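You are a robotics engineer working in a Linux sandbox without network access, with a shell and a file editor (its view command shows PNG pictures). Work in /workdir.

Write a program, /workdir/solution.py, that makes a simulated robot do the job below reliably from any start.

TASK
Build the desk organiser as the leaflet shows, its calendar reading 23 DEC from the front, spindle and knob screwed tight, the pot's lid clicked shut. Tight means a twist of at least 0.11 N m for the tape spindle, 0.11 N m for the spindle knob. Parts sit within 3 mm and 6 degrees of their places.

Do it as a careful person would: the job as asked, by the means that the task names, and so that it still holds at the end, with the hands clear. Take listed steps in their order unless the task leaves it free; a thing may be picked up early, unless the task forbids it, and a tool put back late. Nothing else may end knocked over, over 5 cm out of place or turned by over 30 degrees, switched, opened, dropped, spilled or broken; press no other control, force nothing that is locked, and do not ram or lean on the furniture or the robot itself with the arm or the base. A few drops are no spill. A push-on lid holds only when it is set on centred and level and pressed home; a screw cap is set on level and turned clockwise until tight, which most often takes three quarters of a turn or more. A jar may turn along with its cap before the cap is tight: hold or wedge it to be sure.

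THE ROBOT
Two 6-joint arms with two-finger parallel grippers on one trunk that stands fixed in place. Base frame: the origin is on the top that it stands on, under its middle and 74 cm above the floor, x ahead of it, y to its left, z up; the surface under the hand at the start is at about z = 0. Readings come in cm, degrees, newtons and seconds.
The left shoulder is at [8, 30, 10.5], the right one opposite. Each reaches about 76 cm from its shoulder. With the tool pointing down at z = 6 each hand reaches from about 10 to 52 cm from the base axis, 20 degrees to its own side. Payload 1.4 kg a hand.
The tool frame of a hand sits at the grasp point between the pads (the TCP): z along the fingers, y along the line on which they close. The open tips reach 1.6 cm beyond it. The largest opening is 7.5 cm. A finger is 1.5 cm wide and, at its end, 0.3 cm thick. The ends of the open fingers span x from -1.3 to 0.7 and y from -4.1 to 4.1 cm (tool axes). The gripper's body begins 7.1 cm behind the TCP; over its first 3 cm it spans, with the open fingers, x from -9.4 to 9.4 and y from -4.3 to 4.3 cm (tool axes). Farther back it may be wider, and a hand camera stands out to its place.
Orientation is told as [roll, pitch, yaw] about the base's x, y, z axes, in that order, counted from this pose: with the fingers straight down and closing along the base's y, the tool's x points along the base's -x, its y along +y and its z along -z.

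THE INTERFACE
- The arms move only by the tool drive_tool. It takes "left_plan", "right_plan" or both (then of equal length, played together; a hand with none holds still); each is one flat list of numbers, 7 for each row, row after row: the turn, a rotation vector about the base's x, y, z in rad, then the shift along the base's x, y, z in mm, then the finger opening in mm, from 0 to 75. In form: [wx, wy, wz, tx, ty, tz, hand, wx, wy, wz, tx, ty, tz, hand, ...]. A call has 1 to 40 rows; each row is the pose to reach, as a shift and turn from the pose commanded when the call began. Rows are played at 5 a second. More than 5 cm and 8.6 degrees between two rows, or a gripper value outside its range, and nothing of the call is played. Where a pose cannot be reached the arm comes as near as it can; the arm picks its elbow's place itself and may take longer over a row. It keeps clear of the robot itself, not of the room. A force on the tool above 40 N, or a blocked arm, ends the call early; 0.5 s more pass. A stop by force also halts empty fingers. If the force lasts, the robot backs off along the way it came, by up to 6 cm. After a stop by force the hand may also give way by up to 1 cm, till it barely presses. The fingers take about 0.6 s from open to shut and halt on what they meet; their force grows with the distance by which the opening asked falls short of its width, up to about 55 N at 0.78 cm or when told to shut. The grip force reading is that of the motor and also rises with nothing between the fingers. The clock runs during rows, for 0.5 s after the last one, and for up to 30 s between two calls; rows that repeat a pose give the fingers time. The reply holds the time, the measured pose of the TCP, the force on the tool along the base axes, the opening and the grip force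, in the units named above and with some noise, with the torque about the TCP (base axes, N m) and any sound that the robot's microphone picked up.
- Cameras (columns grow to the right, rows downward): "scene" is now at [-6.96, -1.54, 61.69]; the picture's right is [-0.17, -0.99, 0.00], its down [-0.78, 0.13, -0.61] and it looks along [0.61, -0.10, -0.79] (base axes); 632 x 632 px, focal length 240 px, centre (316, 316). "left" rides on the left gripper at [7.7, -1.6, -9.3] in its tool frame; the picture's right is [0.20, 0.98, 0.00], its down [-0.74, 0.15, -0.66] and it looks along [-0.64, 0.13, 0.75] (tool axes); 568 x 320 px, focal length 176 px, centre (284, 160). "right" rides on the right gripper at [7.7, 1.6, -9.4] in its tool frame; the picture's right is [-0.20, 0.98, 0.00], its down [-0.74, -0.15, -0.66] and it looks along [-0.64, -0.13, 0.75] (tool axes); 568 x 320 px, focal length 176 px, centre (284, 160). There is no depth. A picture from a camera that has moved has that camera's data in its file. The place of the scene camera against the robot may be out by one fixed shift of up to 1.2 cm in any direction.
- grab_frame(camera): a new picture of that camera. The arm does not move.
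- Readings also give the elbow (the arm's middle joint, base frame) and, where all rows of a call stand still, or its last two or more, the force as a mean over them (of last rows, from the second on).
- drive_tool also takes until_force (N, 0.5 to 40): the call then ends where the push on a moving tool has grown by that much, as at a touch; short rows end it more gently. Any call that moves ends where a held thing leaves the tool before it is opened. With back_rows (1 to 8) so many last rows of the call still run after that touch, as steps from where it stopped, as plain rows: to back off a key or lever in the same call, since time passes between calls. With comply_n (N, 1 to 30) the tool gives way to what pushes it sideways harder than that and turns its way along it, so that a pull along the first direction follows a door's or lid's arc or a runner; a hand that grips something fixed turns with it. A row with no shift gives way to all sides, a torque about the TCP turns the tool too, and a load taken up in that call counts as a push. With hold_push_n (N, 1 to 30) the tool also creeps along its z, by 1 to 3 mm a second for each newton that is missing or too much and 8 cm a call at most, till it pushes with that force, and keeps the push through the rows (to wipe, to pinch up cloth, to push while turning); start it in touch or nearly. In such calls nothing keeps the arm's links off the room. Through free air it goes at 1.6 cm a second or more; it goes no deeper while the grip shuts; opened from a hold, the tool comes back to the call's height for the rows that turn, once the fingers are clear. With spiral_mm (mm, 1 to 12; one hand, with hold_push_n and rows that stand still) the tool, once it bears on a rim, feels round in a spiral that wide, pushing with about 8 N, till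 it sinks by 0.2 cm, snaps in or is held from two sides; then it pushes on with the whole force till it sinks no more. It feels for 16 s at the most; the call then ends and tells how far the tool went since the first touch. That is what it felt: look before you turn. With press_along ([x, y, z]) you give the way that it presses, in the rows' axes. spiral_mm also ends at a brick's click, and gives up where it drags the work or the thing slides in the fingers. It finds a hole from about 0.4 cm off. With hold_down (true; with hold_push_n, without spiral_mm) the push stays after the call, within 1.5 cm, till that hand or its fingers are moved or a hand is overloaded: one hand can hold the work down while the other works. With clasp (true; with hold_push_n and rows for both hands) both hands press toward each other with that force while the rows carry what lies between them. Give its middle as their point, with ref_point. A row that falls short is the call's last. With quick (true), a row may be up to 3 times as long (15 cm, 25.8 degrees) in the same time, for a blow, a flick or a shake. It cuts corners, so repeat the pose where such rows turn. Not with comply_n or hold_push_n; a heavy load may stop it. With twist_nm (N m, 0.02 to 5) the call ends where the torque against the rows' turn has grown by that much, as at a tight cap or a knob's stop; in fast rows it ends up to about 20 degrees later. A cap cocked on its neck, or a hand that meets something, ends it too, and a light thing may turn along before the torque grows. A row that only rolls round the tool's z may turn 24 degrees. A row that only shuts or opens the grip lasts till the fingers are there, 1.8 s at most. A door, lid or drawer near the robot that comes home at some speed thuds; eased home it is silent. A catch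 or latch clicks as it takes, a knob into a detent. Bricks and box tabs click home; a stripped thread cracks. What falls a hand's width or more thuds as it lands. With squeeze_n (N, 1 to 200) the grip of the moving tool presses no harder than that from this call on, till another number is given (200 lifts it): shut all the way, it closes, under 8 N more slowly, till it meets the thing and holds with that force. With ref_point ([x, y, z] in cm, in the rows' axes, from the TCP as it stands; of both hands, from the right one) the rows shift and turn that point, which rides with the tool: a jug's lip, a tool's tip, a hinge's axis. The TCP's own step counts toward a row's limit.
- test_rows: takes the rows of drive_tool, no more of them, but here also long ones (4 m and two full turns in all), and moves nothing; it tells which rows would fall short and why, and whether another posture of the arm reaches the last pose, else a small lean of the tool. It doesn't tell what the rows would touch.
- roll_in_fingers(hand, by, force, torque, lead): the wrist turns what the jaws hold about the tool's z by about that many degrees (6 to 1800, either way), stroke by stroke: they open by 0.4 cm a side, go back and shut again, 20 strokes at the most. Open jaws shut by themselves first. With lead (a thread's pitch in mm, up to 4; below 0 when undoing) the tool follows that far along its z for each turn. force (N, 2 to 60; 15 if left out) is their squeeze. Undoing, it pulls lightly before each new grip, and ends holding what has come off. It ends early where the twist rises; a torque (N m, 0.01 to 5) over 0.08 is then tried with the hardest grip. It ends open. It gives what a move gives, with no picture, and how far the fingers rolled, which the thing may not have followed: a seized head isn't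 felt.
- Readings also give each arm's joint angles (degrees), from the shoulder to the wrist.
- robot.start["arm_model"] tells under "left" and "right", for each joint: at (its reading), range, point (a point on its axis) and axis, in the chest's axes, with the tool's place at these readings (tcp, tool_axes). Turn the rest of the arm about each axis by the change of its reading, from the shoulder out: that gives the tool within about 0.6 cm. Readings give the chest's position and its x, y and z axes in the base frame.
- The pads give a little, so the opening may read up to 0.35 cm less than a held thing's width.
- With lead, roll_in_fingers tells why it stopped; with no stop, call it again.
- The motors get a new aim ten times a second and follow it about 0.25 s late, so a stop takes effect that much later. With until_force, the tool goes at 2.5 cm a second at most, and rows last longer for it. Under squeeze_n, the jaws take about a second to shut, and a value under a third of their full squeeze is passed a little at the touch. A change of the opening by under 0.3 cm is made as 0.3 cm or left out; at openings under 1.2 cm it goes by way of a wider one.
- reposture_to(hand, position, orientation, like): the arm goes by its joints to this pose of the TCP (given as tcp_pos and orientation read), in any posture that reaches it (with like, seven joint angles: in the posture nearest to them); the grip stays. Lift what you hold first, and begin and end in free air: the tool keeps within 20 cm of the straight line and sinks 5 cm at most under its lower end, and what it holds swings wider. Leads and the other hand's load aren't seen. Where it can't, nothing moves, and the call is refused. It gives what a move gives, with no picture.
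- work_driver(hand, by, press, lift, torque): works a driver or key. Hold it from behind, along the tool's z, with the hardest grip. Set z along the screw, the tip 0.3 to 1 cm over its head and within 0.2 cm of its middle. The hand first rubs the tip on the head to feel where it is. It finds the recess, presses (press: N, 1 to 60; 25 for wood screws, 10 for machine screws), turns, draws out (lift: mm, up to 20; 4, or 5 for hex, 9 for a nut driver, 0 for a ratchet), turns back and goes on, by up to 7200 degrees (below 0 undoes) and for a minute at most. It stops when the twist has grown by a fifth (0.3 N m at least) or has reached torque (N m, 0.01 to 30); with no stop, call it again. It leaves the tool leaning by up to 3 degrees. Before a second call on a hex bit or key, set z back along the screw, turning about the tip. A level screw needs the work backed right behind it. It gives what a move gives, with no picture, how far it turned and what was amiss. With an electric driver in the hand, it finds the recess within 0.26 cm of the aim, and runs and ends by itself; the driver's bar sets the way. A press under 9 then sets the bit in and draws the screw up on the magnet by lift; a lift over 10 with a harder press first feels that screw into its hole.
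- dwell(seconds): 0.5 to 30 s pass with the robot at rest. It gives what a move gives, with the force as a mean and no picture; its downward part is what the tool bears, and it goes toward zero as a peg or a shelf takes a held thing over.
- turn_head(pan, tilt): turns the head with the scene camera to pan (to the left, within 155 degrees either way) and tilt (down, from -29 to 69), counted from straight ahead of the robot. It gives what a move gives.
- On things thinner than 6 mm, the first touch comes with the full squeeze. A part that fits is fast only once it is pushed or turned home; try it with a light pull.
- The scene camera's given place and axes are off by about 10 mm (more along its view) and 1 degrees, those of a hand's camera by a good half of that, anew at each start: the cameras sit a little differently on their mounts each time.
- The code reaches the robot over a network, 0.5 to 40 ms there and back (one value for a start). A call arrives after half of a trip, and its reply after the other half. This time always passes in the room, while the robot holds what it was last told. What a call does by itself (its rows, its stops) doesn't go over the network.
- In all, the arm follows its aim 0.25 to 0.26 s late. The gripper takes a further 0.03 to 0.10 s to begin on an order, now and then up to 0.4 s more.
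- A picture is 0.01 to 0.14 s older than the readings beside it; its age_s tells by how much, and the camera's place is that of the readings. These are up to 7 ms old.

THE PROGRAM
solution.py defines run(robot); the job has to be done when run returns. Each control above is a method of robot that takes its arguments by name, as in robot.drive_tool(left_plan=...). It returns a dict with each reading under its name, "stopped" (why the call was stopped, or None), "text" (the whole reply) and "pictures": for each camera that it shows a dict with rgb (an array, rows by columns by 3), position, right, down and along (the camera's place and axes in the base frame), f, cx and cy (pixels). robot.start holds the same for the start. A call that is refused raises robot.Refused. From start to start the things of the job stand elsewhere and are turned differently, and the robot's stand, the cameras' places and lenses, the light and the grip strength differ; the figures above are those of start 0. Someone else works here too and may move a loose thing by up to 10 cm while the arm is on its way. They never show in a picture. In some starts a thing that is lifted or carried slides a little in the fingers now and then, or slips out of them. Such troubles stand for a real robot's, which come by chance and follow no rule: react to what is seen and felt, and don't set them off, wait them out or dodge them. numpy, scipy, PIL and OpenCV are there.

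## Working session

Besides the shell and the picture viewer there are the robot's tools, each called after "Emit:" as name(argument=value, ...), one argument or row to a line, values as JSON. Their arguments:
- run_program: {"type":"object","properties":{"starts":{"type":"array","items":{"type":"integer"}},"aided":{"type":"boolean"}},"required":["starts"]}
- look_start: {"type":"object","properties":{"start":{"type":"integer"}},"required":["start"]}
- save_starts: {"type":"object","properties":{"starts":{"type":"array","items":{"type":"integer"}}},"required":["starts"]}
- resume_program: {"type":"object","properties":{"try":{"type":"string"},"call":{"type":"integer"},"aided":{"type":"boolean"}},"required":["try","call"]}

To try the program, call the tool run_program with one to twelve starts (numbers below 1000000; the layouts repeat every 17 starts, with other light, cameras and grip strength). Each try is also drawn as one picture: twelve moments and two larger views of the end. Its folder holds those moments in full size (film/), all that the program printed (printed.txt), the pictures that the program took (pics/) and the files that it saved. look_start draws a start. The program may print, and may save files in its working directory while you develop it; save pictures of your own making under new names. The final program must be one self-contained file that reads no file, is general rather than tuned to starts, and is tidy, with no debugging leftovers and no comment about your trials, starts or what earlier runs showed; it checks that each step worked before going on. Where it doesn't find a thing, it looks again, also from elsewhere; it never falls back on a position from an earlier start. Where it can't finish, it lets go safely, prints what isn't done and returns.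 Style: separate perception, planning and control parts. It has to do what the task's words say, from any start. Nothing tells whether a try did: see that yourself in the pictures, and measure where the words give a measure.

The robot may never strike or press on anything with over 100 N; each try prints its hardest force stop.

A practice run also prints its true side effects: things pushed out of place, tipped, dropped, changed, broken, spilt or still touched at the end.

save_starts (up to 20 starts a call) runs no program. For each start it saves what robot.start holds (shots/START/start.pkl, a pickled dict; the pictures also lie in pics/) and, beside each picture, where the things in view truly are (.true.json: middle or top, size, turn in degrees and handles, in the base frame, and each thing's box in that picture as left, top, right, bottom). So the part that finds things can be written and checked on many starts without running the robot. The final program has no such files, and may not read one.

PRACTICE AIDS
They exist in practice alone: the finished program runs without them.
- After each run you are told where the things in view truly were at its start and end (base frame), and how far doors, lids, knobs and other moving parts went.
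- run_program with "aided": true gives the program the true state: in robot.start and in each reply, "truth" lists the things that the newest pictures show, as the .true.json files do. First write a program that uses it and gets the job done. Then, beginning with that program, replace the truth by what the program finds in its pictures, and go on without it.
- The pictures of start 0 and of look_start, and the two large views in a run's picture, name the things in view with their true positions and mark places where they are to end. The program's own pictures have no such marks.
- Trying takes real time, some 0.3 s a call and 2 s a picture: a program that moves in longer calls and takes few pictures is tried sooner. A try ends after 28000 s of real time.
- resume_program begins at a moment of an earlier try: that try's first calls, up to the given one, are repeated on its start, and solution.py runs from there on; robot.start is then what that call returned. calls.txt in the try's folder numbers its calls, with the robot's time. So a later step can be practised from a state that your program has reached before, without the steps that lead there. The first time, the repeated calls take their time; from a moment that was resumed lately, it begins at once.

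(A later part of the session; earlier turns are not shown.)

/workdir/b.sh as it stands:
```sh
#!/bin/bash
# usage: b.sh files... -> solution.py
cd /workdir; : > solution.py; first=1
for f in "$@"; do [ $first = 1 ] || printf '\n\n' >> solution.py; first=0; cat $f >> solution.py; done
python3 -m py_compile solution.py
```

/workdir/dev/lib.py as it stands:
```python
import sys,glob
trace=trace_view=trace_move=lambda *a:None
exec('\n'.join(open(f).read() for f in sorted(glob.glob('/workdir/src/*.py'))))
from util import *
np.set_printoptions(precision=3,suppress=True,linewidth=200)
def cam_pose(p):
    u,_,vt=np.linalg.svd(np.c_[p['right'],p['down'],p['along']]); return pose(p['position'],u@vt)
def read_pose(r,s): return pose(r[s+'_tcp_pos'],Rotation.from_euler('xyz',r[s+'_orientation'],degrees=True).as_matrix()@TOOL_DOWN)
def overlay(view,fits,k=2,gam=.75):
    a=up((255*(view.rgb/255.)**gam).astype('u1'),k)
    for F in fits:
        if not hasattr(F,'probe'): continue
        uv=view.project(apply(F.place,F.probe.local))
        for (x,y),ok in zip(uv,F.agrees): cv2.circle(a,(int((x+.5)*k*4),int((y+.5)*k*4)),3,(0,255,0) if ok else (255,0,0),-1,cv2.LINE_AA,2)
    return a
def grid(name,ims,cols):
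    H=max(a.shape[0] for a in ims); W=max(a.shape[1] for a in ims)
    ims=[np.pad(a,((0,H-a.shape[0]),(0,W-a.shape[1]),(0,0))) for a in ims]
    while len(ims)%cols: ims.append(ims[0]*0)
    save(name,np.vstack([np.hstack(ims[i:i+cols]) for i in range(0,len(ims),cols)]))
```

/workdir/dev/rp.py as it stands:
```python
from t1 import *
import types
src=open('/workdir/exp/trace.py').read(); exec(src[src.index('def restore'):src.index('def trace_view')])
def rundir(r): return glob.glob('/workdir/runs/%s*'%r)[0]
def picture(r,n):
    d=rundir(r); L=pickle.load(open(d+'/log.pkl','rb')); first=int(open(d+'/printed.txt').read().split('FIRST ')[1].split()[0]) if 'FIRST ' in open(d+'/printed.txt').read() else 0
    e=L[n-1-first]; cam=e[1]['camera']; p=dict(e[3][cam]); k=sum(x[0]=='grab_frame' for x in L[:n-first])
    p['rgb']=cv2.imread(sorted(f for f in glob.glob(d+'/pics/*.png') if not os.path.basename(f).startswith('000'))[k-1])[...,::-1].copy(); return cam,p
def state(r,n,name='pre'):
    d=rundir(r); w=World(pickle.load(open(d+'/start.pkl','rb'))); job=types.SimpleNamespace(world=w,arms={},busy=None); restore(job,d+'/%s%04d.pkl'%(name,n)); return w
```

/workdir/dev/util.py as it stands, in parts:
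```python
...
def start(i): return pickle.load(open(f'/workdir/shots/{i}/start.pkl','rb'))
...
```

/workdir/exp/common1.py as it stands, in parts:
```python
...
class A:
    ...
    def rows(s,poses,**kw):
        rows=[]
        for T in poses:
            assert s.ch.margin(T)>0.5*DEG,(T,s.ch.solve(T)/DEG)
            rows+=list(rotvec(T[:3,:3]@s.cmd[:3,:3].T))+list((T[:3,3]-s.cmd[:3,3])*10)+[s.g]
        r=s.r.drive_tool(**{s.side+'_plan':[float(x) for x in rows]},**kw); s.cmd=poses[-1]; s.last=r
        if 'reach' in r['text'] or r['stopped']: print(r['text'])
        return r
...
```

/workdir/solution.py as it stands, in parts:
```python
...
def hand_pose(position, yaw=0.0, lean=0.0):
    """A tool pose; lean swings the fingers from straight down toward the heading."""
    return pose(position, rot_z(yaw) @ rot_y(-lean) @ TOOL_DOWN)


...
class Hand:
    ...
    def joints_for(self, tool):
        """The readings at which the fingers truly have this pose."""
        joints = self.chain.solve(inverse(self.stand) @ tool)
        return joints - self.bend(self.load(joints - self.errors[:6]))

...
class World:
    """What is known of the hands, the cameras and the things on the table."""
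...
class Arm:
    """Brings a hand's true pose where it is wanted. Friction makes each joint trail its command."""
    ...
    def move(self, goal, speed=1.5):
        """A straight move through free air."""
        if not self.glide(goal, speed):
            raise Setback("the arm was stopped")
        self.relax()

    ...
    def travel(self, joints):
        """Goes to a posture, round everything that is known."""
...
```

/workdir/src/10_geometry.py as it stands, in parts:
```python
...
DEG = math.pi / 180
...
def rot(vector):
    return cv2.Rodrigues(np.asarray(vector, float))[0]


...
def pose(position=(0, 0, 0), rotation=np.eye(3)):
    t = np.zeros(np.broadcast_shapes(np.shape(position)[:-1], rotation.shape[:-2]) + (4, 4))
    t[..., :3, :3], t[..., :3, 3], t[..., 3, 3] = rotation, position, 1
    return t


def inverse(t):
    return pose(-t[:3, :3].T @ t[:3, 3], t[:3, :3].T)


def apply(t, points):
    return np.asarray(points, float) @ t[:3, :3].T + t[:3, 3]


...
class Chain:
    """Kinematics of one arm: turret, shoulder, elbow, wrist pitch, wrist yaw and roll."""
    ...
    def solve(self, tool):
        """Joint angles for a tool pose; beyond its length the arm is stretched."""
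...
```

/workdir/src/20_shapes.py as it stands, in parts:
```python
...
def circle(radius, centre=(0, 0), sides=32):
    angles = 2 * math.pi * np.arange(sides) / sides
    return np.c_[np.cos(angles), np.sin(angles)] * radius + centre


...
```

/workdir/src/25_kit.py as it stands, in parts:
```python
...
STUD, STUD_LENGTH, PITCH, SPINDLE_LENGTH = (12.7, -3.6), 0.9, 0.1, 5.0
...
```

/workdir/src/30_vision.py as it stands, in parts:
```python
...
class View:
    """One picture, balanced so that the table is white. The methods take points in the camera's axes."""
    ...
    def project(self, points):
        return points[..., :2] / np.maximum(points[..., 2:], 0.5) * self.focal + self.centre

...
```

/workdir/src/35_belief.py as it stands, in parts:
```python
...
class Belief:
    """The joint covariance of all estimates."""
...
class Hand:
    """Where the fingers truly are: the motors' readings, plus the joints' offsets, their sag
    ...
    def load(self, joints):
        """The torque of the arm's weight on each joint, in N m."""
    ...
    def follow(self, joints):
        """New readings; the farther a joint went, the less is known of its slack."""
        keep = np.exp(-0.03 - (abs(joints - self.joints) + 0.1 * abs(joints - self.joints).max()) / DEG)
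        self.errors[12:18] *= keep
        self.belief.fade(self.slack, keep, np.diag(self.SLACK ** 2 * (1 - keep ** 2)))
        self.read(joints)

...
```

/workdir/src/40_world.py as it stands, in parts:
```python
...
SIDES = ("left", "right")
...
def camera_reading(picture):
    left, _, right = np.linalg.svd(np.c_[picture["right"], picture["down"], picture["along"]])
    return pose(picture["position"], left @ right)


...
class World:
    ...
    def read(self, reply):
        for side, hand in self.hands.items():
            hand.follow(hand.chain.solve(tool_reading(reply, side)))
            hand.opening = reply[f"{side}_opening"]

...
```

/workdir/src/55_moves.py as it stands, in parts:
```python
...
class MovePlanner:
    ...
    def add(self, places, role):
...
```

```bash
cd /workdir/dev && cat > fr.py <<'E'
from lib import *
import sys
def series(run):
    d=glob.glob('/workdir/runs/%s*'%run)[0]; L=pickle.load(open(d+'/log.pkl','rb')); st=pickle.load(open(d+'/start.pkl','rb'))
    out={s:[] for s in SIDES}; C={s:None for s in SIDES}; ch={s:Chain(st['arm_model'][s]['point'][0]) for s in SIDES}
    if not open(d+'/printed.txt').read().startswith('FIRST'): C={s:read_pose(st,s) for s in SIDES}
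    H=Hand(Belief(),ch['right'],read_pose(st,'right'))
    for n,(name,kw,r,_) in enumerate(L):
        if name!='drive_tool': continue
        s='left' if 'left_plan' in kw else 'right'; P=np.reshape(kw[s+'_plan'],(-1,7)); q=ch[s].solve(read_pose(r,s))
        if r['stopped'] or 'hold_push_n' in kw: C[s]=read_pose(r,s) if r['stopped'] else None; continue
        if C[s] is None: continue
        c0=ch[s].solve(C[s]); rows=[pose(C[s][:3,3]+p[3:6]/10,rot(p[:3])@C[s][:3,:3]) for p in P]; C[s]=rows[-1]
        cs=np.vstack([c0,ch[s].solve(np.array(rows))])
        out[s].append(dict(n=n,cs=cs,q=q,load=H.load(q),open=r[s+'_opening'],F=r[s+'_wrist_force']))
    return out
if __name__=='__main__':
    o=series(sys.argv[1])[sys.argv[2]]; last=None
    for e in o[:int(sys.argv[3])]:
        if last is not None: print(e['n'],len(e['cs']),'dc',((e['cs'][-1]-e['cs'][0])/DEG).round(2),'dq',((e['q']-last)/DEG).round(2),'c-q',((e['cs'][-1]-e['q'])/DEG).round(2),e['load'][1:4].round(1))
        last=e['q']
E
OMP_NUM_THREADS=1 python3 fr.py 007 right 62 | cut -c1-200; grep -h -A12 '"tape spindle"' ../shots/*/pics/*.true.json | head -0; python3 - <<'E'
import json,glob
seen=set()
for f in glob.glob('/workdir/shots/*/pics/*.true.json'):
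    for t in json.load(open(f))['things']:
        k=(t['name'],tuple(t['size']))
        if k not in seen: seen.add(k); print(k,t['centre'],t.get('foot_top_z'),t.get('tilt'))
E
```

```text
4 18 dc [-29.27 -20.19  20.02  -4.73   5.63  61.04] dq [-29.16 -20.41  20.13  -4.67   5.37  60.54] c-q [-0.26 -0.05 -0.21  0.17  0.1   0.31] [5.  5.  0.2]
7 17 dc [ 39.34  -9.73  14.37 -20.15 -16.55 -32.96] dq [ 38.81  -9.61  14.16 -19.93 -16.35 -32.46] c-q [ 0.27 -0.17 -0.   -0.05 -0.1  -0.19] [4.1 5.5 0.6]
9 9 dc [-5.58 -1.51 -1.2  12.05 10.   10.44] dq [-5.25 -1.58 -0.79 11.63  9.66  9.94] c-q [-0.06 -0.11 -0.42  0.37  0.25  0.31] [3.6 5.2 0.3]
11 11 dc [ 19.77   1.56   1.24 -13.58 -10.17  -7.64] dq [ 19.51   1.57   0.69 -12.84  -9.9   -7.33] c-q [ 0.19 -0.12  0.14 -0.36 -0.03 -0.  ] [4.1 5.5 0.6]
13 17 dc [11.99  6.45 -6.79 11.77 42.04 96.17] dq [11.8   5.99 -6.18 11.05 41.53 95.83] c-q [ 0.38  0.34 -0.47  0.35  0.48  0.34] [4.7 5.3 0.4]
15 30 dc [  -2.05    4.44   -4.91   14.62  -30.35 -179.21] dq [  -1.66    4.62   -5.04   14.56  -29.7  -178.76] c-q [-0.01  0.16 -0.34  0.42 -0.17 -0.11] [5.1 4.9 0. ]
17 30 dc [ -4.43  32.67 -42.21  -7.97  28.82 172.82] dq [ -4.21  32.4  -42.12  -7.75  28.53 172.55] c-q [-0.22  0.43 -0.42  0.2   0.13  0.16] [9.8 5.2 0.4]
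19 10 dc [15.35 -1.74  2.29  7.46  2.71 16.91] dq [14.9  -1.36  2.87  6.8   2.33 16.56] c-q [ 0.23  0.05 -1.01  0.86  0.51  0.5 ] [9.5 5.  0.2]
21 32 dc [ 77.32   4.81  -7.29 -19.3  -34.39 -84.68] dq [ 77.44   4.29  -7.43 -18.98 -33.94 -84.02] c-q [ 0.11  0.56 -0.87  0.54  0.05 -0.16] [10.4  5.4  0.7]
23 12 dc [13.29 -4.84  6.77  6.23 25.91 53.76] dq [13.16 -4.01  5.84  6.73 25.65 53.22] c-q [ 0.24 -0.27  0.06  0.04  0.31  0.38] [9.8 5.3 0.6]
25 22 dc [-78.56 -10.31  -0.05  13.2  -10.59 -24.12] dq [-77.92  -9.94  -0.72  13.96  -9.88 -23.38] c-q [-0.41 -0.63  0.72 -0.72 -0.39 -0.36] [8.1 4.9 0.5]
26 21 dc [-89.25 -19.41  34.55  -6.03  -8.1  -20.72] dq [-89.29 -19.93  35.41  -6.78  -8.36 -20.77] c-q [-0.36 -0.11 -0.14  0.03 -0.13 -0.31] [5.4 5.1 0.2]
30 27 dc [ 59.16  10.55   8.56  -9.89  -0.34 -80.7 ] dq [ 58.65  10.08   8.35  -9.6   -0.47 -81.09] c-q [ 0.16  0.37  0.07 -0.26  0.    0.08] [6.8 5.  0. ]
32 3 dc [ 0.22  0.22 -0.21 -0.08  0.53 -0.53] dq [ 0.16  0.48 -0.03 -0.06  0.43 -0.46] c-q [ 0.22  0.11 -0.11 -0.29  0.11  0.01] [6.8 4.9 0. ]
33 8 dc [ 0.01  2.1   8.13 -9.96 -0.47  0.4 ] dq [ 0.2   1.97  7.58 -9.72 -0.37  0.11] c-q [ 0.03  0.24  0.45 -0.53  0.01  0.29] [6.9 4.8 0. ]
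34 3 dc [-0.36 -0.47  0.12 -0.24  0.42  0.08] dq [-0.1  -0.07  0.21 -0.4   0.26  0.19] c-q [-0.23 -0.16  0.36 -0.37  0.17  0.18] [6.9 4.8 0. ]
35 3 dc [0. 0. 0. 0. 0. 0.] dq [-0.11 -0.01  0.22 -0.09  0.09  0.29] c-q [-0.12 -0.15  0.13 -0.28  0.08 -0.1 ] [6.9 4.8 0. ]
36 7 dc [ 0.03 -1.39 -4.23  5.62 -0.    0.03] dq [-0.03 -0.87 -4.18  5.46  0.03  0.07] c-q [-0.06 -0.67  0.09 -0.12  0.05 -0.14] [6.9 4.9 0. ]
37 20 dc [ 39.79 -18.98  17.6    2.08  -0.35  81.98] dq [ 39.57 -20.3   17.99   1.87  -0.62  81.75] c-q [ 0.16  0.65 -0.31  0.09  0.32  0.09] [ 3.9  4.9 -0. ]
39 6 dc [-0.26  1.11  3.17 -3.87 -0.47 -0.47] dq [ 0.11  1.63  2.57 -3.49  0.07 -0.19] c-q [-0.21  0.12  0.29 -0.28 -0.22 -0.19] [ 4.1  4.8 -0. ]
41 3 dc [-0.27 -0.47  0.32 -0.42 -0.46 -0.22] dq [-0.38 -0.37  0.62 -0.76 -0.6  -0.38] c-q [-0.1   0.02 -0.    0.05 -0.08 -0.02] [ 4.   4.8 -0. ]
42 3 dc [ 0.29 -0.06 -0.39  0.33  0.47  0.46] dq [ 0.04  0.08 -0.11  0.13  0.21  0.34] c-q [ 0.15 -0.12 -0.29  0.26  0.18  0.09] [ 4.   4.8 -0. ]
43 3 dc [ 0.03 -0.13 -0.1   0.16 -0.43 -0.43] dq [ 0.37 -0.07 -0.04  0.21 -0.    0.07] c-q [-0.19 -0.18 -0.36  0.2  -0.25 -0.41] [ 4.   4.8 -0. ]
44 3 dc [-0.33 -0.06 -0.07 -0.02 -0.03 -0.22] dq [-0.61 -0.1  -0.2  -0.09 -0.32 -0.91] c-q [ 0.08 -0.14 -0.23  0.27  0.04  0.29] [ 4.   4.8 -0. ]
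45 8 dc [ 0.3   0.92  1.76 -2.09  0.45  0.62] dq [ 0.34  0.38  0.85 -1.24  0.22  0.64] c-q [ 0.04  0.41  0.68 -0.58  0.27  0.27] [ 4.1  4.8 -0. ]
48 3 dc [0. 0. 0. 0. 0. 0.] dq [-12.9  -15.22  12.84   2.83  -0.28 115.94] c-q [  12.95   15.62  -12.16   -3.41    0.54 -115.66] [2.  4.9 0.1]
49 30 dc [  14.6   -17.81    4.69   12.4     0.72 -114.59] dq [  12.88   13.26  -20.33    6.4     0.3  -115.56] c-q [  14.66  -15.45   12.85    2.59    0.97 -114.7 ] [3.9 4.9 0. ]
51 7 dc [-2.54  5.94 -4.7   3.78 -2.23 -2.71] dq [-0.49  5.96 -4.28  3.74 -0.74 -1.09] c-q [  12.61  -15.46   12.43    2.63   -0.52 -116.32] [ 4.6  4.8 -0.1]
52 9 dc [  0.15   2.07   9.17 -10.97   0.41   0.69] dq [ 0.1   2.45  7.74 -9.89  0.27  0.4 ] c-q [  12.66  -15.83   13.87    1.55   -0.39 -116.03] [ 4.8  4.6 -0.2]
53 3 dc [0. 0. 0. 0. 0. 0.] dq [-0.08  0.04  0.22 -0.16  0.08  0.22] c-q [  12.74  -15.88   13.65    1.72   -0.47 -116.25] [ 4.8  4.5 -0.2]
54 7 dc [ 0.   -1.63 -5.09  6.37  0.08  0.  ] dq [ 0.11 -0.6  -3.7   3.91  0.7   0.21] c-q [  12.63  -16.91   12.26    4.18   -1.09 -116.46] [ 4.8  4.7 -0.1]
55 7 dc [ 2.27 -7.09  3.04 -0.72  0.89  1.59] dq [ 0.5  -6.91  3.31 -0.39  0.52 -0.09] c-q [  14.4   -17.09   11.99    3.85   -0.72 -114.77] [ 4.   4.8 -0. ]
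57 6 dc [-0.38  0.82  3.66 -4.87 -0.8  -0.11] dq [-0.23  0.35  2.81 -3.07 -0.51 -0.43] c-q [  14.24  -16.63   12.83    2.05   -1.02 -114.45] [ 4.   4.8 -0. ]
59 13 dc [29.77 12.1  -8.78 -5.5   1.65 51.57] dq [22.39 -1.83  2.52 -1.63 -0.4  43.71] c-q [  21.62   -2.7     1.54   -1.82    1.03 -106.59] [3.7 4.8 0. ]
60 4 dc [-0.61  0.19 -0.55 -0.08 -0.29  0.01] dq [-0.05  0.08 -0.21  0.12  0.01  0.45] c-q [  21.06   -2.59    1.2    -2.02    0.73 -107.03] [3.8 4.8 0. ]
61 3 dc [-0.53 -0.06 -0.19 -0.17 -0.33 -0.53] dq [-0.3   0.26 -0.33  0.14 -0.07 -0.09] c-q [  20.83   -2.91    1.34   -2.33    0.47 -107.47] [3.8 4.8 0. ]
62 3 dc [-0.06 -0.54  0.02 -0.35 -0.06 -0.07] dq [-0.22  0.14 -0.18 -0.09 -0.14 -0.12] c-q [  20.99   -3.58    1.54   -2.58    0.55 -107.42] [3.8 4.8 0. ]
63 7 dc [ 0.29  0.65  1.79 -1.97 -0.42 -0.02] dq [ 0.05 -0.06  1.47 -2.11 -0.14 -0.05] c-q [  21.23   -2.88    1.86   -2.44    0.28 -107.39] [3.8 4.8 0. ]
66 3 dc [0. 0. 0. 0. 0. 0.] dq [ -6.17 -14.3    8.92   4.27  -3.49  72.31] c-q [  27.41   11.43   -7.06   -6.71    3.76 -179.71] [2.  5.  0.1]
67 21 dc [  3.13  -3.08  -2.57   7.9    0.56 -79.07] dq [ 12.87  20.53 -24.24   4.74   3.   -68.89] c-q [  17.67  -12.18   14.61   -3.55    1.33 -189.9 ] [4.9 4.9 0. ]
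69 26 dc [-85.35 -13.82   5.77  -0.63  28.74   6.8 ] dq [-87.43 -12.71  -0.32  -4.52  23.81   3.51] c-q [  19.75  -13.29   20.7     0.34    6.25 -186.61] [3.5 5.4 0.5]
71 19 dc [-19.35  44.34 -39.48 -18.24 -46.08 256.34] dq [  6.83  48.37 -57.54   1.94 -35.66 -76.36] c-q [ -6.43 -17.32  38.76 -19.84  -4.17 146.08] [10.2  5.4  0.7]
73 11 dc [ 24.7  -10.33   6.34  12.78  17.66  35.87] dq [18.07 -3.07  3.43 11.04 13.42 28.97] c-q [  0.2  -24.59  41.67 -18.1    0.08 152.98] [9.6 5.1 0.4]
75 13 dc [   3.9    13.64  -12.27    0.76   27.23 -298.45] dq [ -5.66   6.47 -10.19   0.87  23.81  51.48] c-q [   9.76  -17.41   39.58  -18.22    3.5  -196.94] [10.3  5.1  0.5]
77 23 dc [-39.17 -13.21  16.28  10.32 -56.91 203.39] dq [ -16.59  -31.82   45.18   -3.35  -51.38 -131.41] c-q [-12.82   1.2   10.69  -4.55  -2.03 137.86] [6.1 5.1 0.2]
79 27 dc [ 95.48  11.06 -11.7  -29.13  23.21  82.7 ] dq [ 84.36  29.76 -40.92 -10.47  22.55  69.02] c-q [ -1.7  -17.51  39.91 -23.21  -1.37 151.54] [10.4  5.4  0.7]
81 35 dc [-131.72  -40.12   26.62   32.79    4.93    1.74] dq [-125.88  -34.54   40.37   13.34    5.71    7.4 ] c-q [ -7.54 -23.08  26.15  -3.76  -2.15 145.87] [5.4 5.1 0.2]
91 17 dc [ 14.66 -14.98  18.28  -4.35 -26.7  -58.39] dq [ 32.55 -28.88  28.06 -11.91 -19.82 -38.39] c-q [-25.43  -9.18  16.37   3.8   -9.02 125.86] [1.6 5.4 0.6]
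93 18 dc [  8.64  65.95 -62.82  -0.08  -0.38  -7.48] dq [ -6.6   64.51 -71.8   15.83  -5.94 -22.63] c-q [-10.18  -7.74  25.35 -12.11  -3.47 141.01] [10.1  5.   0.4]
95 11 dc [-15.79  -7.44  10.     5.54  -0.87 -17.94] dq [-13.96 -14.38  21.96  -0.47  -2.41 -15.74] c-q [-12.02  -0.8   13.4   -6.09  -1.93 138.81] [8.3 5.  0.2]
97 18 dc [  87.22  -33.74   39.25  -23.79   53.78 -216.22] dq [ 62.52 -20.11  26.63 -21.59  46.91 117.63] c-q [  12.69  -14.42   26.01   -8.29    4.93 -195.04] [5.9 5.5 0.6]
99 14 dc [-37.51  19.93 -18.6   -5.76 -43.98 270.25] dq [-17.18  18.57 -22.4    0.64 -34.53 -70.13] c-q [ -7.65 -13.07  29.81 -14.69  -4.51 145.34] [8.6 5.5 0.6]
101 18 dc [  39.86    8.58  -12.26   24.64   49.19 -233.98] dq [ 18.24   1.85  -3.49  17.87  42.08 103.38] c-q [  13.97   -6.34   21.04   -7.93    2.6  -192.02] [8.4 5.1 0.3]
103 9 dc [  9.16 -13.34  15.41  -5.84  -0.78  -7.35] dq [  7.44 -12.47  16.27  -7.45  -1.32  -8.26] c-q [  15.69   -7.21   20.18   -6.32    3.14 -191.12] [6.8 5.2 0.3]
105 13 dc [-32.85 -32.23  27.8  -19.45 -27.28 282.99] dq [-17.59 -19.23  21.18 -18.18 -23.95 -60.98] c-q [  0.43 -20.21  26.79  -7.59  -0.18 152.85] [4.4 5.6 0.7]
107 13 dc [-22.23  34.2  -37.42  29.64  -5.86 -51.24] dq [-11.31  28.87 -34.57  30.01  -4.09 -40.34] c-q [-10.49 -14.88  23.94  -7.95  -1.96 141.95] [7.9 5.  0.1]
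109 10 dc [ -8.69  18.52 -21.31   5.27 -10.68 -38.79] dq [ -7.72   6.83 -10.33   3.62 -10.66 -37.35] c-q [-11.47  -3.19  12.96  -6.31  -1.98 140.51] [8.8 4.9 0.1]
111 19 dc [  39.21  -10.83   15.48  -13.47   27.8  -216.68] dq [ 17.1    5.48  -7.89  -4.36  23.21 120.7 ] c-q [  10.64  -19.5    36.32  -15.43    2.6  -196.86] [9.6 5.  0.3]
113 21 dc [-24.8   15.28 -16.81   9.41 -42.2  216.15] dq [  -4.96   -2.56    4.88    1.61  -37.85 -122.72] c-q [ -9.2   -1.66  14.63  -7.63  -1.76 142.  ] [9.2 5.  0.2]
115 24 dc [  99.07   -9.85   14.57  -21.49   52.71 -219.3 ] dq [ 80.92   0.29  -0.85 -13.33  47.49 121.13] c-q [   8.96  -11.8    30.05  -15.8     3.47 -198.42] [9.6 5.3 0.5]
117 15 dc [-33.15 -27.59  31.54  -9.81  -6.44 -18.59] dq [-32.86 -24.64  34.73 -14.33  -6.73 -17.65] c-q [   8.67  -14.75   26.87  -11.27    3.76 -199.36] [6.4 5.6 0.6]
('organiser base', (32.0, 14.0, 3.0)) [30.3, -16.2, 1.5] [0.0, 3.0] 0
('letter divider', (9.0, 0.6, 5.0)) [34.3, 32.0, 2.9] [0.4, 5.4] 0
('letter divider', (9.0, 0.6, 6.5)) [23.1, 32.0, 3.7] [0.4, 6.9] 0
('letter divider', (9.0, 0.6, 8.0)) [39.9, 32.0, 4.4] [0.4, 8.4] 0
('letter divider', (9.0, 0.6, 9.5)) [28.7, 32.0, 5.2] [0.4, 9.9] 0
('pencil cup', (4.8, 4.8, 9.0)) [48.3, -54.4, 2.4] [-0.5, 5.3] 90
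('pencil cup', (4.8, 4.8, 7.5)) [27.2, -66.8, 3.8] [0.0, 7.5] 0
('pencil cup', (4.8, 4.8, 6.0)) [38.5, -40.8, 3.8] [0.8, 6.8] 0
('date cube', (3.6, 3.6, 3.6)) [46.6, 20.1, 1.8] [0.0, 3.6] 90
('month bar', (7.6, 1.6, 1.6)) [23.5, 19.0, 3.1] [2.3, 3.9] 0
('clip pot', (4.4, 4.4, 3.2)) [30.8, -39.1, 2.4] [0.8, 4.0] 0
('tape roll', (4.6, 4.6, 1.5)) [22.0, -55.9, 1.6] [0.8, 2.3] 0
('clip pot lid', (4.4, 4.4, 2.5)) [30.4, -45.3, 2.1] [0.8, 3.3] 0
('tape spindle', (2.6, 2.6, 5.9)) [31.5, -51.6, 3.8] [0.8, 6.7] 0
```

```bash
cd /workdir/dev && cat > z1.py <<'E'
from rp import *
ims=[]
for n in map(int,sys.argv[2:]):
    cam,p=picture(sys.argv[1],n); w=state(sys.argv[1],n); w.hands[cam].follow(w.hands[cam].chain.solve(camera_reading(p)@inverse(w.mounts[cam])))
    v=View(cam,p); c=v.project(apply(inverse(w.cameras[cam].pose),apply(w.base.pose,[*STUD,4]))).astype(int)
    a=np.pad(p['rgb'],((60,60),(60,60),(0,0)))[c[1]:c[1]+120,c[0]:c[0]+120][::-1,::-1]
    ims.append(up(np.ascontiguousarray(a),4))
grid('a',ims,4)
E
OMP_NUM_THREADS=1 python3 z1.py 009 32 41 43 48 51 87 89 105; sed -n 150,175p ../runs/009_start16/printed.txt | cut -c1-150
```

```text
  look 115 right spindle?
  view spindle [ 41.  -54.    2.5] right
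   > 116 drive_tool {} t 288.7 F [0.9, -0.4, 1.7] grip 7.48 0.1  []
  look 117 right spindle:missing
  view spindle [ 44.  -51.    2.5] right
   > 118 drive_tool {} t 291.8 F [-4.9, 2.7, -4.3] grip 7.48 0.1  []
  look 119 right spindle:missing
  view spindle [ 44.  -51.    2.5] right
   > 120 drive_tool {} t 294.9 F [-0.3, 1.8, -1.3] grip 7.48 0.1  []
  look 121 right spindle:missing
  view spindle [ 53.  -21.    2.5] right
   > 122 drive_tool {} t 299.3 F [2.1, -0.1, 0.7] grip 7.48 0.0  []
  look 123 right spindle:missing
  view spindle [ 44.  -48.    2.5] right
   > 124 drive_tool {} t 304.2 F [-2.9, 0.2, -1.0] grip 7.48 0.1  []
  look 125 right spindle:missing
  view spindle [ 41.  -54.    2.5] right
   > 126 drive_tool {} t 307.2 F [6.7, -2.9, 4.0] grip 7.48 0.1  []
  look 127 right spindle:missing
  view spindle [ 44.  -51.    2.5] right
   > 128 drive_tool {} t 311.4 F [-3.0, 0.8, -1.1] grip 7.48 0.0  []
  look 129 right spindle:missing
  view spindle [ 32.  -66.    2.5] right
   > 130 drive_tool {} t 314.9 F [0.7, -1.7, 0.9] grip 7.48 0.1  []
  look 131 right spindle:missing
  view spindle [ 44.  -51.    2.5] right
```

View /workdir/v/a.png

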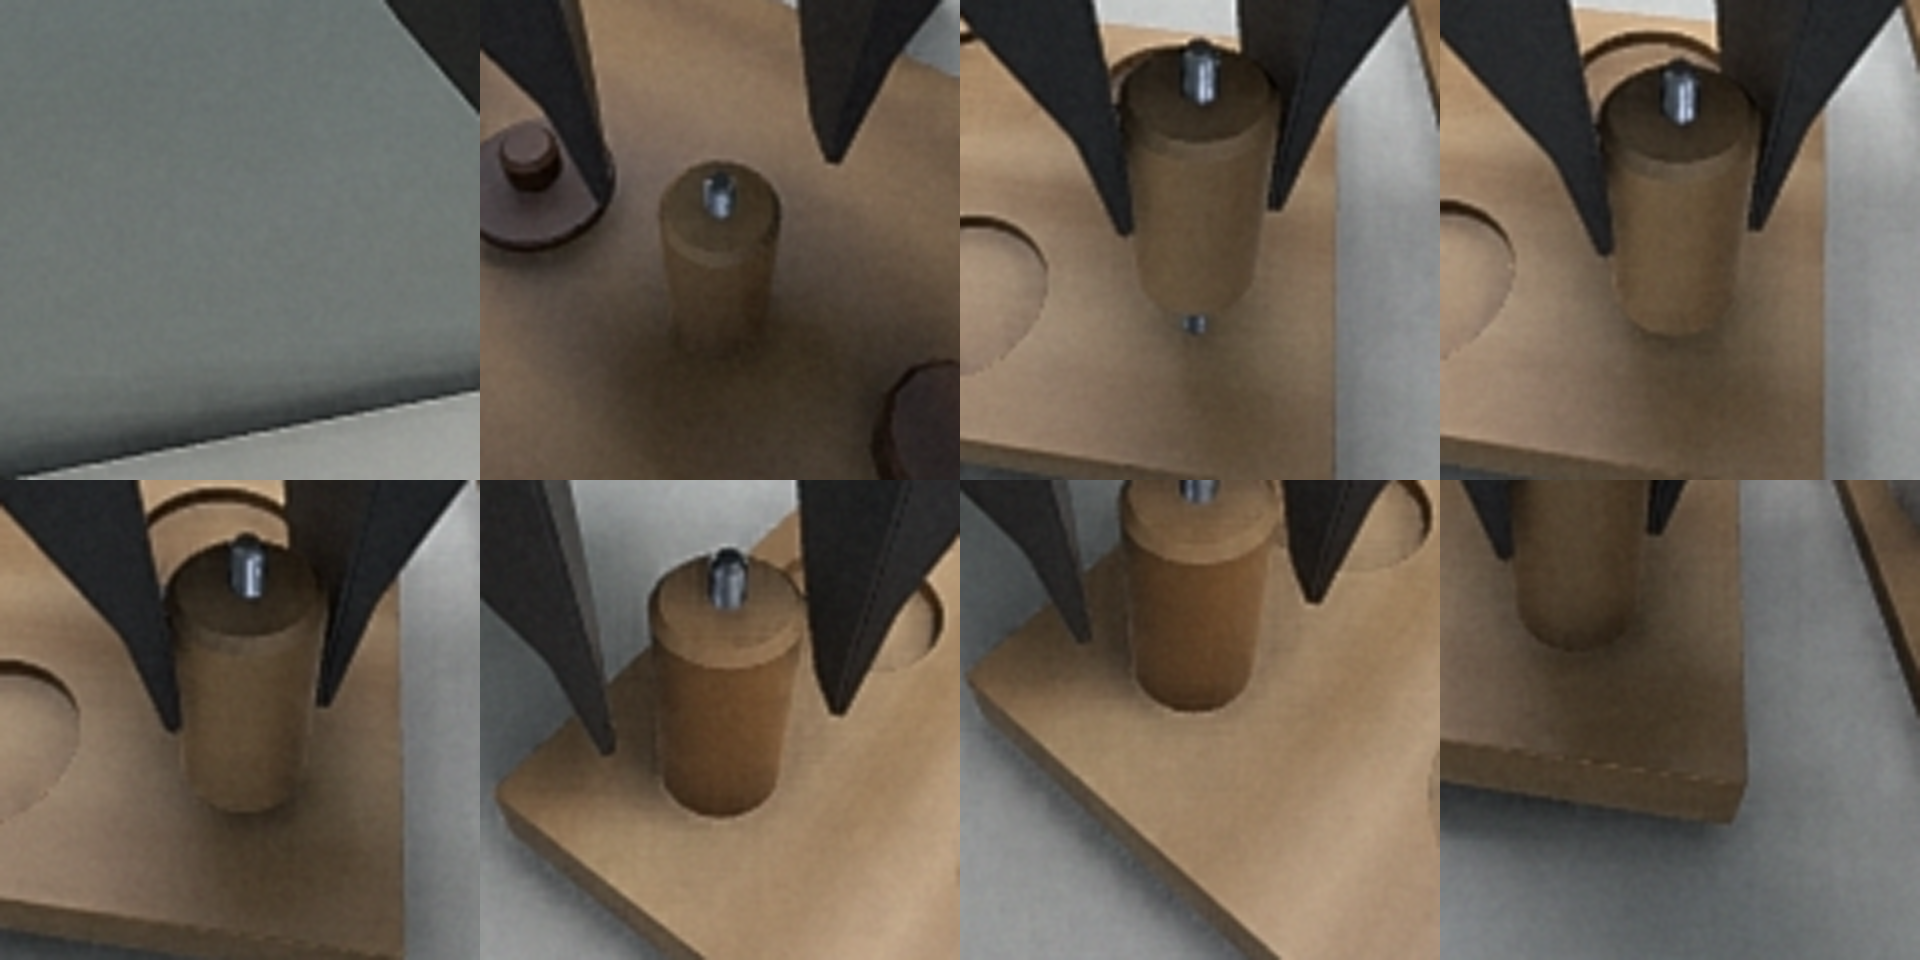

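```bash
cd /workdir && ls runs/009_start16/pics | head -8; cat > exp/e4.py <<'E'
import pickle, time
def run(robot):
    t0=time.time()
    w = World(robot.start); arm = Arm(robot, w, 'right'); log=[]
    arm.move(hand_pose(np.r_[arm.hand.pose[:2, 3], 15], 0, 6 * DEG))
    arm.travel(arm.hand.joints_for(hand_pose((27,-22,14))))
    arm.move(hand_pose((27,-22,11)))
    def go(tag, d, rows=1):
        r = robot.drive_tool(right_plan=[0,0,0,*map(float,d),75]*rows)
        log.append((tag, d, r['clock'], r['right_tcp_pos'], r['right_orientation'], r['right_joint angles']))
    for i in range(6): go('still',(0,0,0))
    for ax in range(3):
        for sg in (1,-1):
            for i in range(7): go('step',tuple(0.6*sg*np.eye(3)[ax]))
            go('still',(0,0,0)); go('still',(0,0,0))
    for ax in range(3):
        for sg in (1,-1):
            go('big',tuple(6*sg*np.eye(3)[ax])); go('still',(0,0,0)); go('still',(0,0,0))
    pickle.dump(log,open('e4.pkl','wb')); print(t0,time.time())
E
./b.sh src/[0-6]*.py exp/e4.py; sed -i 's/^            trace("settle".*//' solution.py
```

```text
039_left.json
039_left.png
043_right.json
043_right.png
054_right.json
054_right.png
056_right.json
056_right.png
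```

Emit:
run_program(
  starts=[0,1,2,3],
)

```text
start 0: the program ran to its end; ended at 64 s after 81 calls; force stops 0; side effects: none; picture: runs/010_start0/film.png
truly, at the start (base frame, cm): organiser base middle [28.4, -18.3, 1.5], turned -89.0 degrees; letter divider middle [34.8, 32.1, 2.9], turned -94.0 degrees; letter divider middle [23.7, 33.0, 3.7], turned -94.0 degrees; letter divider middle [40.4, 31.7, 4.4], turned -94.0 degrees; letter divider middle [29.2, 32.5, 5.2], turned -94.0 degrees; pencil cup middle [39.3, -48.5, 5.3], turned 90.0 degrees; pencil cup middle [42.1, -60.5, 4.6], turned 132.0 degrees; pencil cup middle [39.3, -40.5, 3.8], turned 90.0 degrees; date cube middle [40.3, -12.2, 1.8], turned -155.0 degrees; date cube middle [30.5, 19.4, 3.4], turned -4.0 degrees; month bar middle [23.1, 20.0, 3.1], turned -94.0 degrees; clip pot middle [31.5, -39.2, 2.4], turned 90.0 degrees; tape roll middle [20.5, -54.0, 1.6], turned -178.0 degrees; tape roll middle [21.1, -43.1, 1.6], turned 99.0 degrees; tape roll middle [29.9, -65.0, 0.8], turned -1.0 degrees; clip pot lid middle [31.5, -45.4, 2.1], turned 90.0 degrees
truly, at the end (base frame, cm): organiser base middle [28.4, -18.3, 1.5], turned -89.0 degrees; letter divider middle [34.8, 32.1, 2.9], turned -94.0 degrees; letter divider middle [23.7, 33.0, 3.7], turned -94.0 degrees; letter divider middle [40.4, 31.7, 4.4], turned -94.0 degrees; letter divider middle [29.2, 32.5, 5.2], turned -94.0 degrees; pencil cup middle [39.3, -48.5, 5.3], turned 90.0 degrees; pencil cup middle [42.1, -60.5, 4.6], turned 132.0 degrees; pencil cup middle [39.3, -40.5, 3.8], turned 90.0 degrees; date cube middle [40.3, -12.2, 1.8], turned -155.0 degrees; date cube middle [30.5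, 19.4, 3.4], turned -4.0 degrees; month bar middle [23.1, 20.0, 3.1], turned -94.0 degrees; clip pot middle [31.5, -39.2, 2.4], turned 90.0 degrees; tape roll middle [20.5, -54.0, 1.6], turned -178.0 degrees; tape roll middle [21.1, -43.1, 1.6], turned 99.0 degrees; tape roll middle [29.9, -65.0, 0.8], turned -1.0 degrees; clip pot lid middle [31.5, -45.4, 2.1], turned 90.0 degrees
1798123739.9888666 1798123794.790076

start 1: the program ran to its end; ended at 66 s after 81 calls; force stops 0; side effects: none; picture: runs/010_start1/film.png
truly, at the start (base frame, cm): organiser base middle [27.5, -17.0, 1.5], turned -90.0 degrees; letter divider middle [34.3, 32.0, 2.9], turned -90.0 degrees; letter divider middle [23.1, 32.0, 3.7], turned -90.0 degrees; letter divider middle [39.9, 32.0, 4.4], turned -90.0 degrees; letter divider middle [28.7, 32.0, 5.2], turned -90.0 degrees; pencil cup middle [49.7, -57.4, 2.4], turned 86.0 degrees; pencil cup middle [21.2, -59.7, 4.6], turned 95.0 degrees; pencil cup middle [39.3, -34.9, 3.6], turned -65.0 degrees; date cube middle [43.1, 8.7, 1.8], turned 159.0 degrees; date cube middle [31.0, 19.0, 3.4], turned 0.0 degrees; month bar middle [23.5, 19.0, 3.1], turned -90.0 degrees; clip pot middle [31.5, -39.2, 2.4], turned 90.0 degrees; tape roll middle [43.4, -64.8, 0.8], turned 67.0 degrees; tape roll middle [23.7, -40.5, 1.6], turned 90.0 degrees; tape roll middle [40.1, -48.4, 1.6], turned 90.0 degrees; clip pot lid middle [31.5, -45.4, 2.1], turned 90.0 degrees
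truly, at the end (base frame, cm): organiser base middle [27.5, -17.0, 1.5], turned -90.0 degrees; letter divider middle [34.3, 32.0, 2.9], turned -90.0 degrees; letter divider middle [23.1, 32.0, 3.7], turned -90.0 degrees; letter divider middle [39.9, 32.0, 4.4], turned -90.0 degrees; letter divider middle [28.7, 32.0, 5.2], turned -90.0 degrees; pencil cup middle [49.7, -57.4, 2.4], turned 86.0 degrees; pencil cup middle [39.3, -34.9, 3.6], turned -65.0 degrees; date cube middle [43.1, 8.7, 1.8], turned 159.0 degrees; date cube middle [31.0, 19.0, 3.4], turned 0.0 degrees; month bar middle [23.5, 19.0, 3.1], turned -90.0 degrees; clip pot middle [31.5, -39.2, 2.4], turned 90.0 degrees; tape roll middle [43.4, -64.8, 0.8], turned 67.0 degrees; tape roll middle [23.7, -40.5, 1.6], turned 90.0 degrees; tape roll middle [40.1, -48.4, 1.6], turned 90.0 degrees; clip pot lid middle [31.5, -45.4, 2.1], turned 90.0 degrees; tape spindle middle [31.5, -51.6, 3.8], turned 90.0 degrees
1798123740.2277668 1798123796.5455458

start 2: the program ran to its end; ended at 65 s after 81 calls; force stops 0; side effects: none; picture: runs/010_start2/film.png
truly, at the start (base frame, cm): organiser base middle [29.1, -16.0, 1.5], turned -92.0 degrees; letter divider middle [34.3, 31.9, 2.9], turned -94.0 degrees; letter divider middle [23.1, 32.7, 3.7], turned -94.0 degrees; letter divider middle [39.9, 31.5, 4.4], turned -94.0 degrees; letter divider middle [28.7, 32.3, 5.2], turned -94.0 degrees; pencil cup middle [42.6, -48.9, 5.3], turned -136.0 degrees; pencil cup middle [25.1, -55.4, 4.6], turned -170.0 degrees; pencil cup middle [42.3, -37.3, 3.8], turned 160.0 degrees; date cube middle [48.6, 34.5, 1.8], turned 27.0 degrees; date cube middle [30.0, 19.2, 3.4], turned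 -4.0 degrees; month bar middle [22.5, 19.8, 3.1], turned -94.0 degrees; clip pot middle [31.5, -39.2, 2.4], turned 90.0 degrees; tape roll middle [22.3, -66.0, 0.8], turned -159.0 degrees; tape roll middle [23.7, -40.5, 1.6], turned 90.0 degrees; tape roll middle [23.7, -48.5, 1.6], turned 90.0 degrees; clip pot lid middle [31.5, -45.4, 2.1], turned 90.0 degrees
truly, at the end (base frame, cm): organiser base middle [29.1, -16.0, 1.5], turned -92.0 degrees; letter divider middle [34.3, 31.9, 2.9], turned -94.0 degrees; letter divider middle [23.1, 32.7, 3.7], turned -94.0 degrees; letter divider middle [39.9, 31.5, 4.4], turned -94.0 degrees; letter divider middle [28.7, 32.3, 5.2], turned -94.0 degrees; pencil cup middle [42.6, -48.9, 5.3], turned -136.0 degrees; pencil cup middle [25.1, -55.4, 4.6], turned -170.0 degrees; pencil cup middle [42.3, -37.3, 3.8], turned 160.0 degrees; date cube middle [48.6, 34.5, 1.8], turned 27.0 degrees; date cube middle [30.0, 19.2, 3.4], turned -4.0 degrees; month bar middle [22.5, 19.8, 3.1], turned -94.0 degrees; clip pot middle [31.5, -39.2, 2.4], turned 90.0 degrees; tape roll middle [23.7, -40.5, 1.6], turned 90.0 degrees; tape roll middle [23.7, -48.5, 1.6], turned 90.0 degrees; clip pot lid middle [31.5, -45.4, 2.1], turned 90.0 degrees; tape spindle middle [31.5, -51.6, 3.8], turned 90.0 degrees
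1798123740.1877172 1798123795.229153

start 3: the program ran to its end; ended at 64 s after 81 calls; force stops 0; side effects: none; picture: runs/010_start3/film.png
truly, at the start (base frame, cm): organiser base middle [30.3, -16.2, 1.5], turned -93.0 degrees; letter divider middle [34.3, 32.0, 2.9], turned -90.0 degrees; letter divider middle [23.1, 32.0, 3.7], turned -90.0 degrees; letter divider middle [39.9, 32.0, 4.4], turned -90.0 degrees; letter divider middle [28.7, 32.0, 5.2], turned -90.0 degrees; pencil cup middle [48.3, -54.4, 2.4], turned -91.0 degrees; pencil cup middle [27.2, -66.8, 3.8], turned -57.0 degrees; pencil cup middle [38.5, -40.8, 3.8], turned 87.0 degrees; date cube middle [46.6, 20.1, 1.8], turned 124.0 degrees; date cube middle [31.0, 19.0, 3.4], turned 0.0 degrees; month bar middle [23.5, 19.0, 3.1], turned -90.0 degrees; clip pot middle [30.8, -39.1, 2.4], turned 87.0 degrees; tape roll middle [22.0, -55.9, 1.6], turned 87.0 degrees; tape roll middle [21.0, -39.5, 1.6], turned -94.0 degrees; tape roll middle [42.2, -58.3, 1.3], turned -104.0 degrees; clip pot lid middle [30.4, -45.3, 2.1], turned 87.0 degrees
truly, at the end (base frame, cm): organiser base middle [30.3, -16.2, 1.5], turned -93.0 degrees; letter divider middle [34.3, 32.0, 2.9], turned -90.0 degrees; letter divider middle [23.1, 32.0, 3.7], turned -90.0 degrees; letter divider middle [39.9, 32.0, 4.4], turned -90.0 degrees; letter divider middle [28.7, 32.0, 5.2], turned -90.0 degrees; pencil cup middle [48.3, -54.4, 2.4], turned -91.0 degrees; pencil cup middle [27.2, -66.8, 3.8], turned -57.0 degrees; pencil cup middle [38.5, -40.8, 3.8], turned 87.0 degrees; date cube middle [46.6, 20.1, 1.8], turned 124.0 degrees; date cube middle [31.0, 19.0, 3.4], turned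 0.0 degrees; month bar middle [23.5, 19.0, 3.1], turned -90.0 degrees; clip pot middle [30.8, -39.1, 2.4], turned 87.0 degrees; tape roll middle [22.0, -55.9, 1.6], turned 87.0 degrees; tape roll middle [21.0, -39.5, 1.6], turned -94.0 degrees; tape roll middle [42.2, -58.3, 1.3], turned -104.0 degrees; clip pot lid middle [30.4, -45.3, 2.1], turned 87.0 degrees
1798123740.0856762 1798123793.6110303
```

```bash
cd /workdir && cat > dev/e4p.py <<'E'
import pickle,numpy as np,matplotlib
E
python3 - <<'E'
import pickle,numpy as np,cv2
ims=[]
for s in (0,1,2):
    L=pickle.load(open(f'/workdir/runs/010_start{s}/e4.pkl','rb'))
    cmd=np.cumsum([l[1] for l in L],0); p=np.array([l[3] for l in L])*10; p-=p[0]
    im=np.full((420,1600,3),255,'u1')
    for g in range(-2,8): cv2.line(im,(0,330-g*40),(1600,330-g*40),(220,220,220))
    for ax,c in enumerate([(0,0,255),(0,160,0),(255,0,0)]):
        for d,t in ((cmd,1),(p,2)):
            pts=np.c_[10+np.arange(len(d))*20,330-d[:,ax]*40].astype(np.int32); cv2.polylines(im,[pts],False,c,t)
            if t==2:
                for q in pts: cv2.circle(im,tuple(map(int,q)),3,c,-1)
    ims.append(im)
cv2.imwrite('/workdir/v/a.png',np.vstack(ims))
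E
```

```text
(no output)
```

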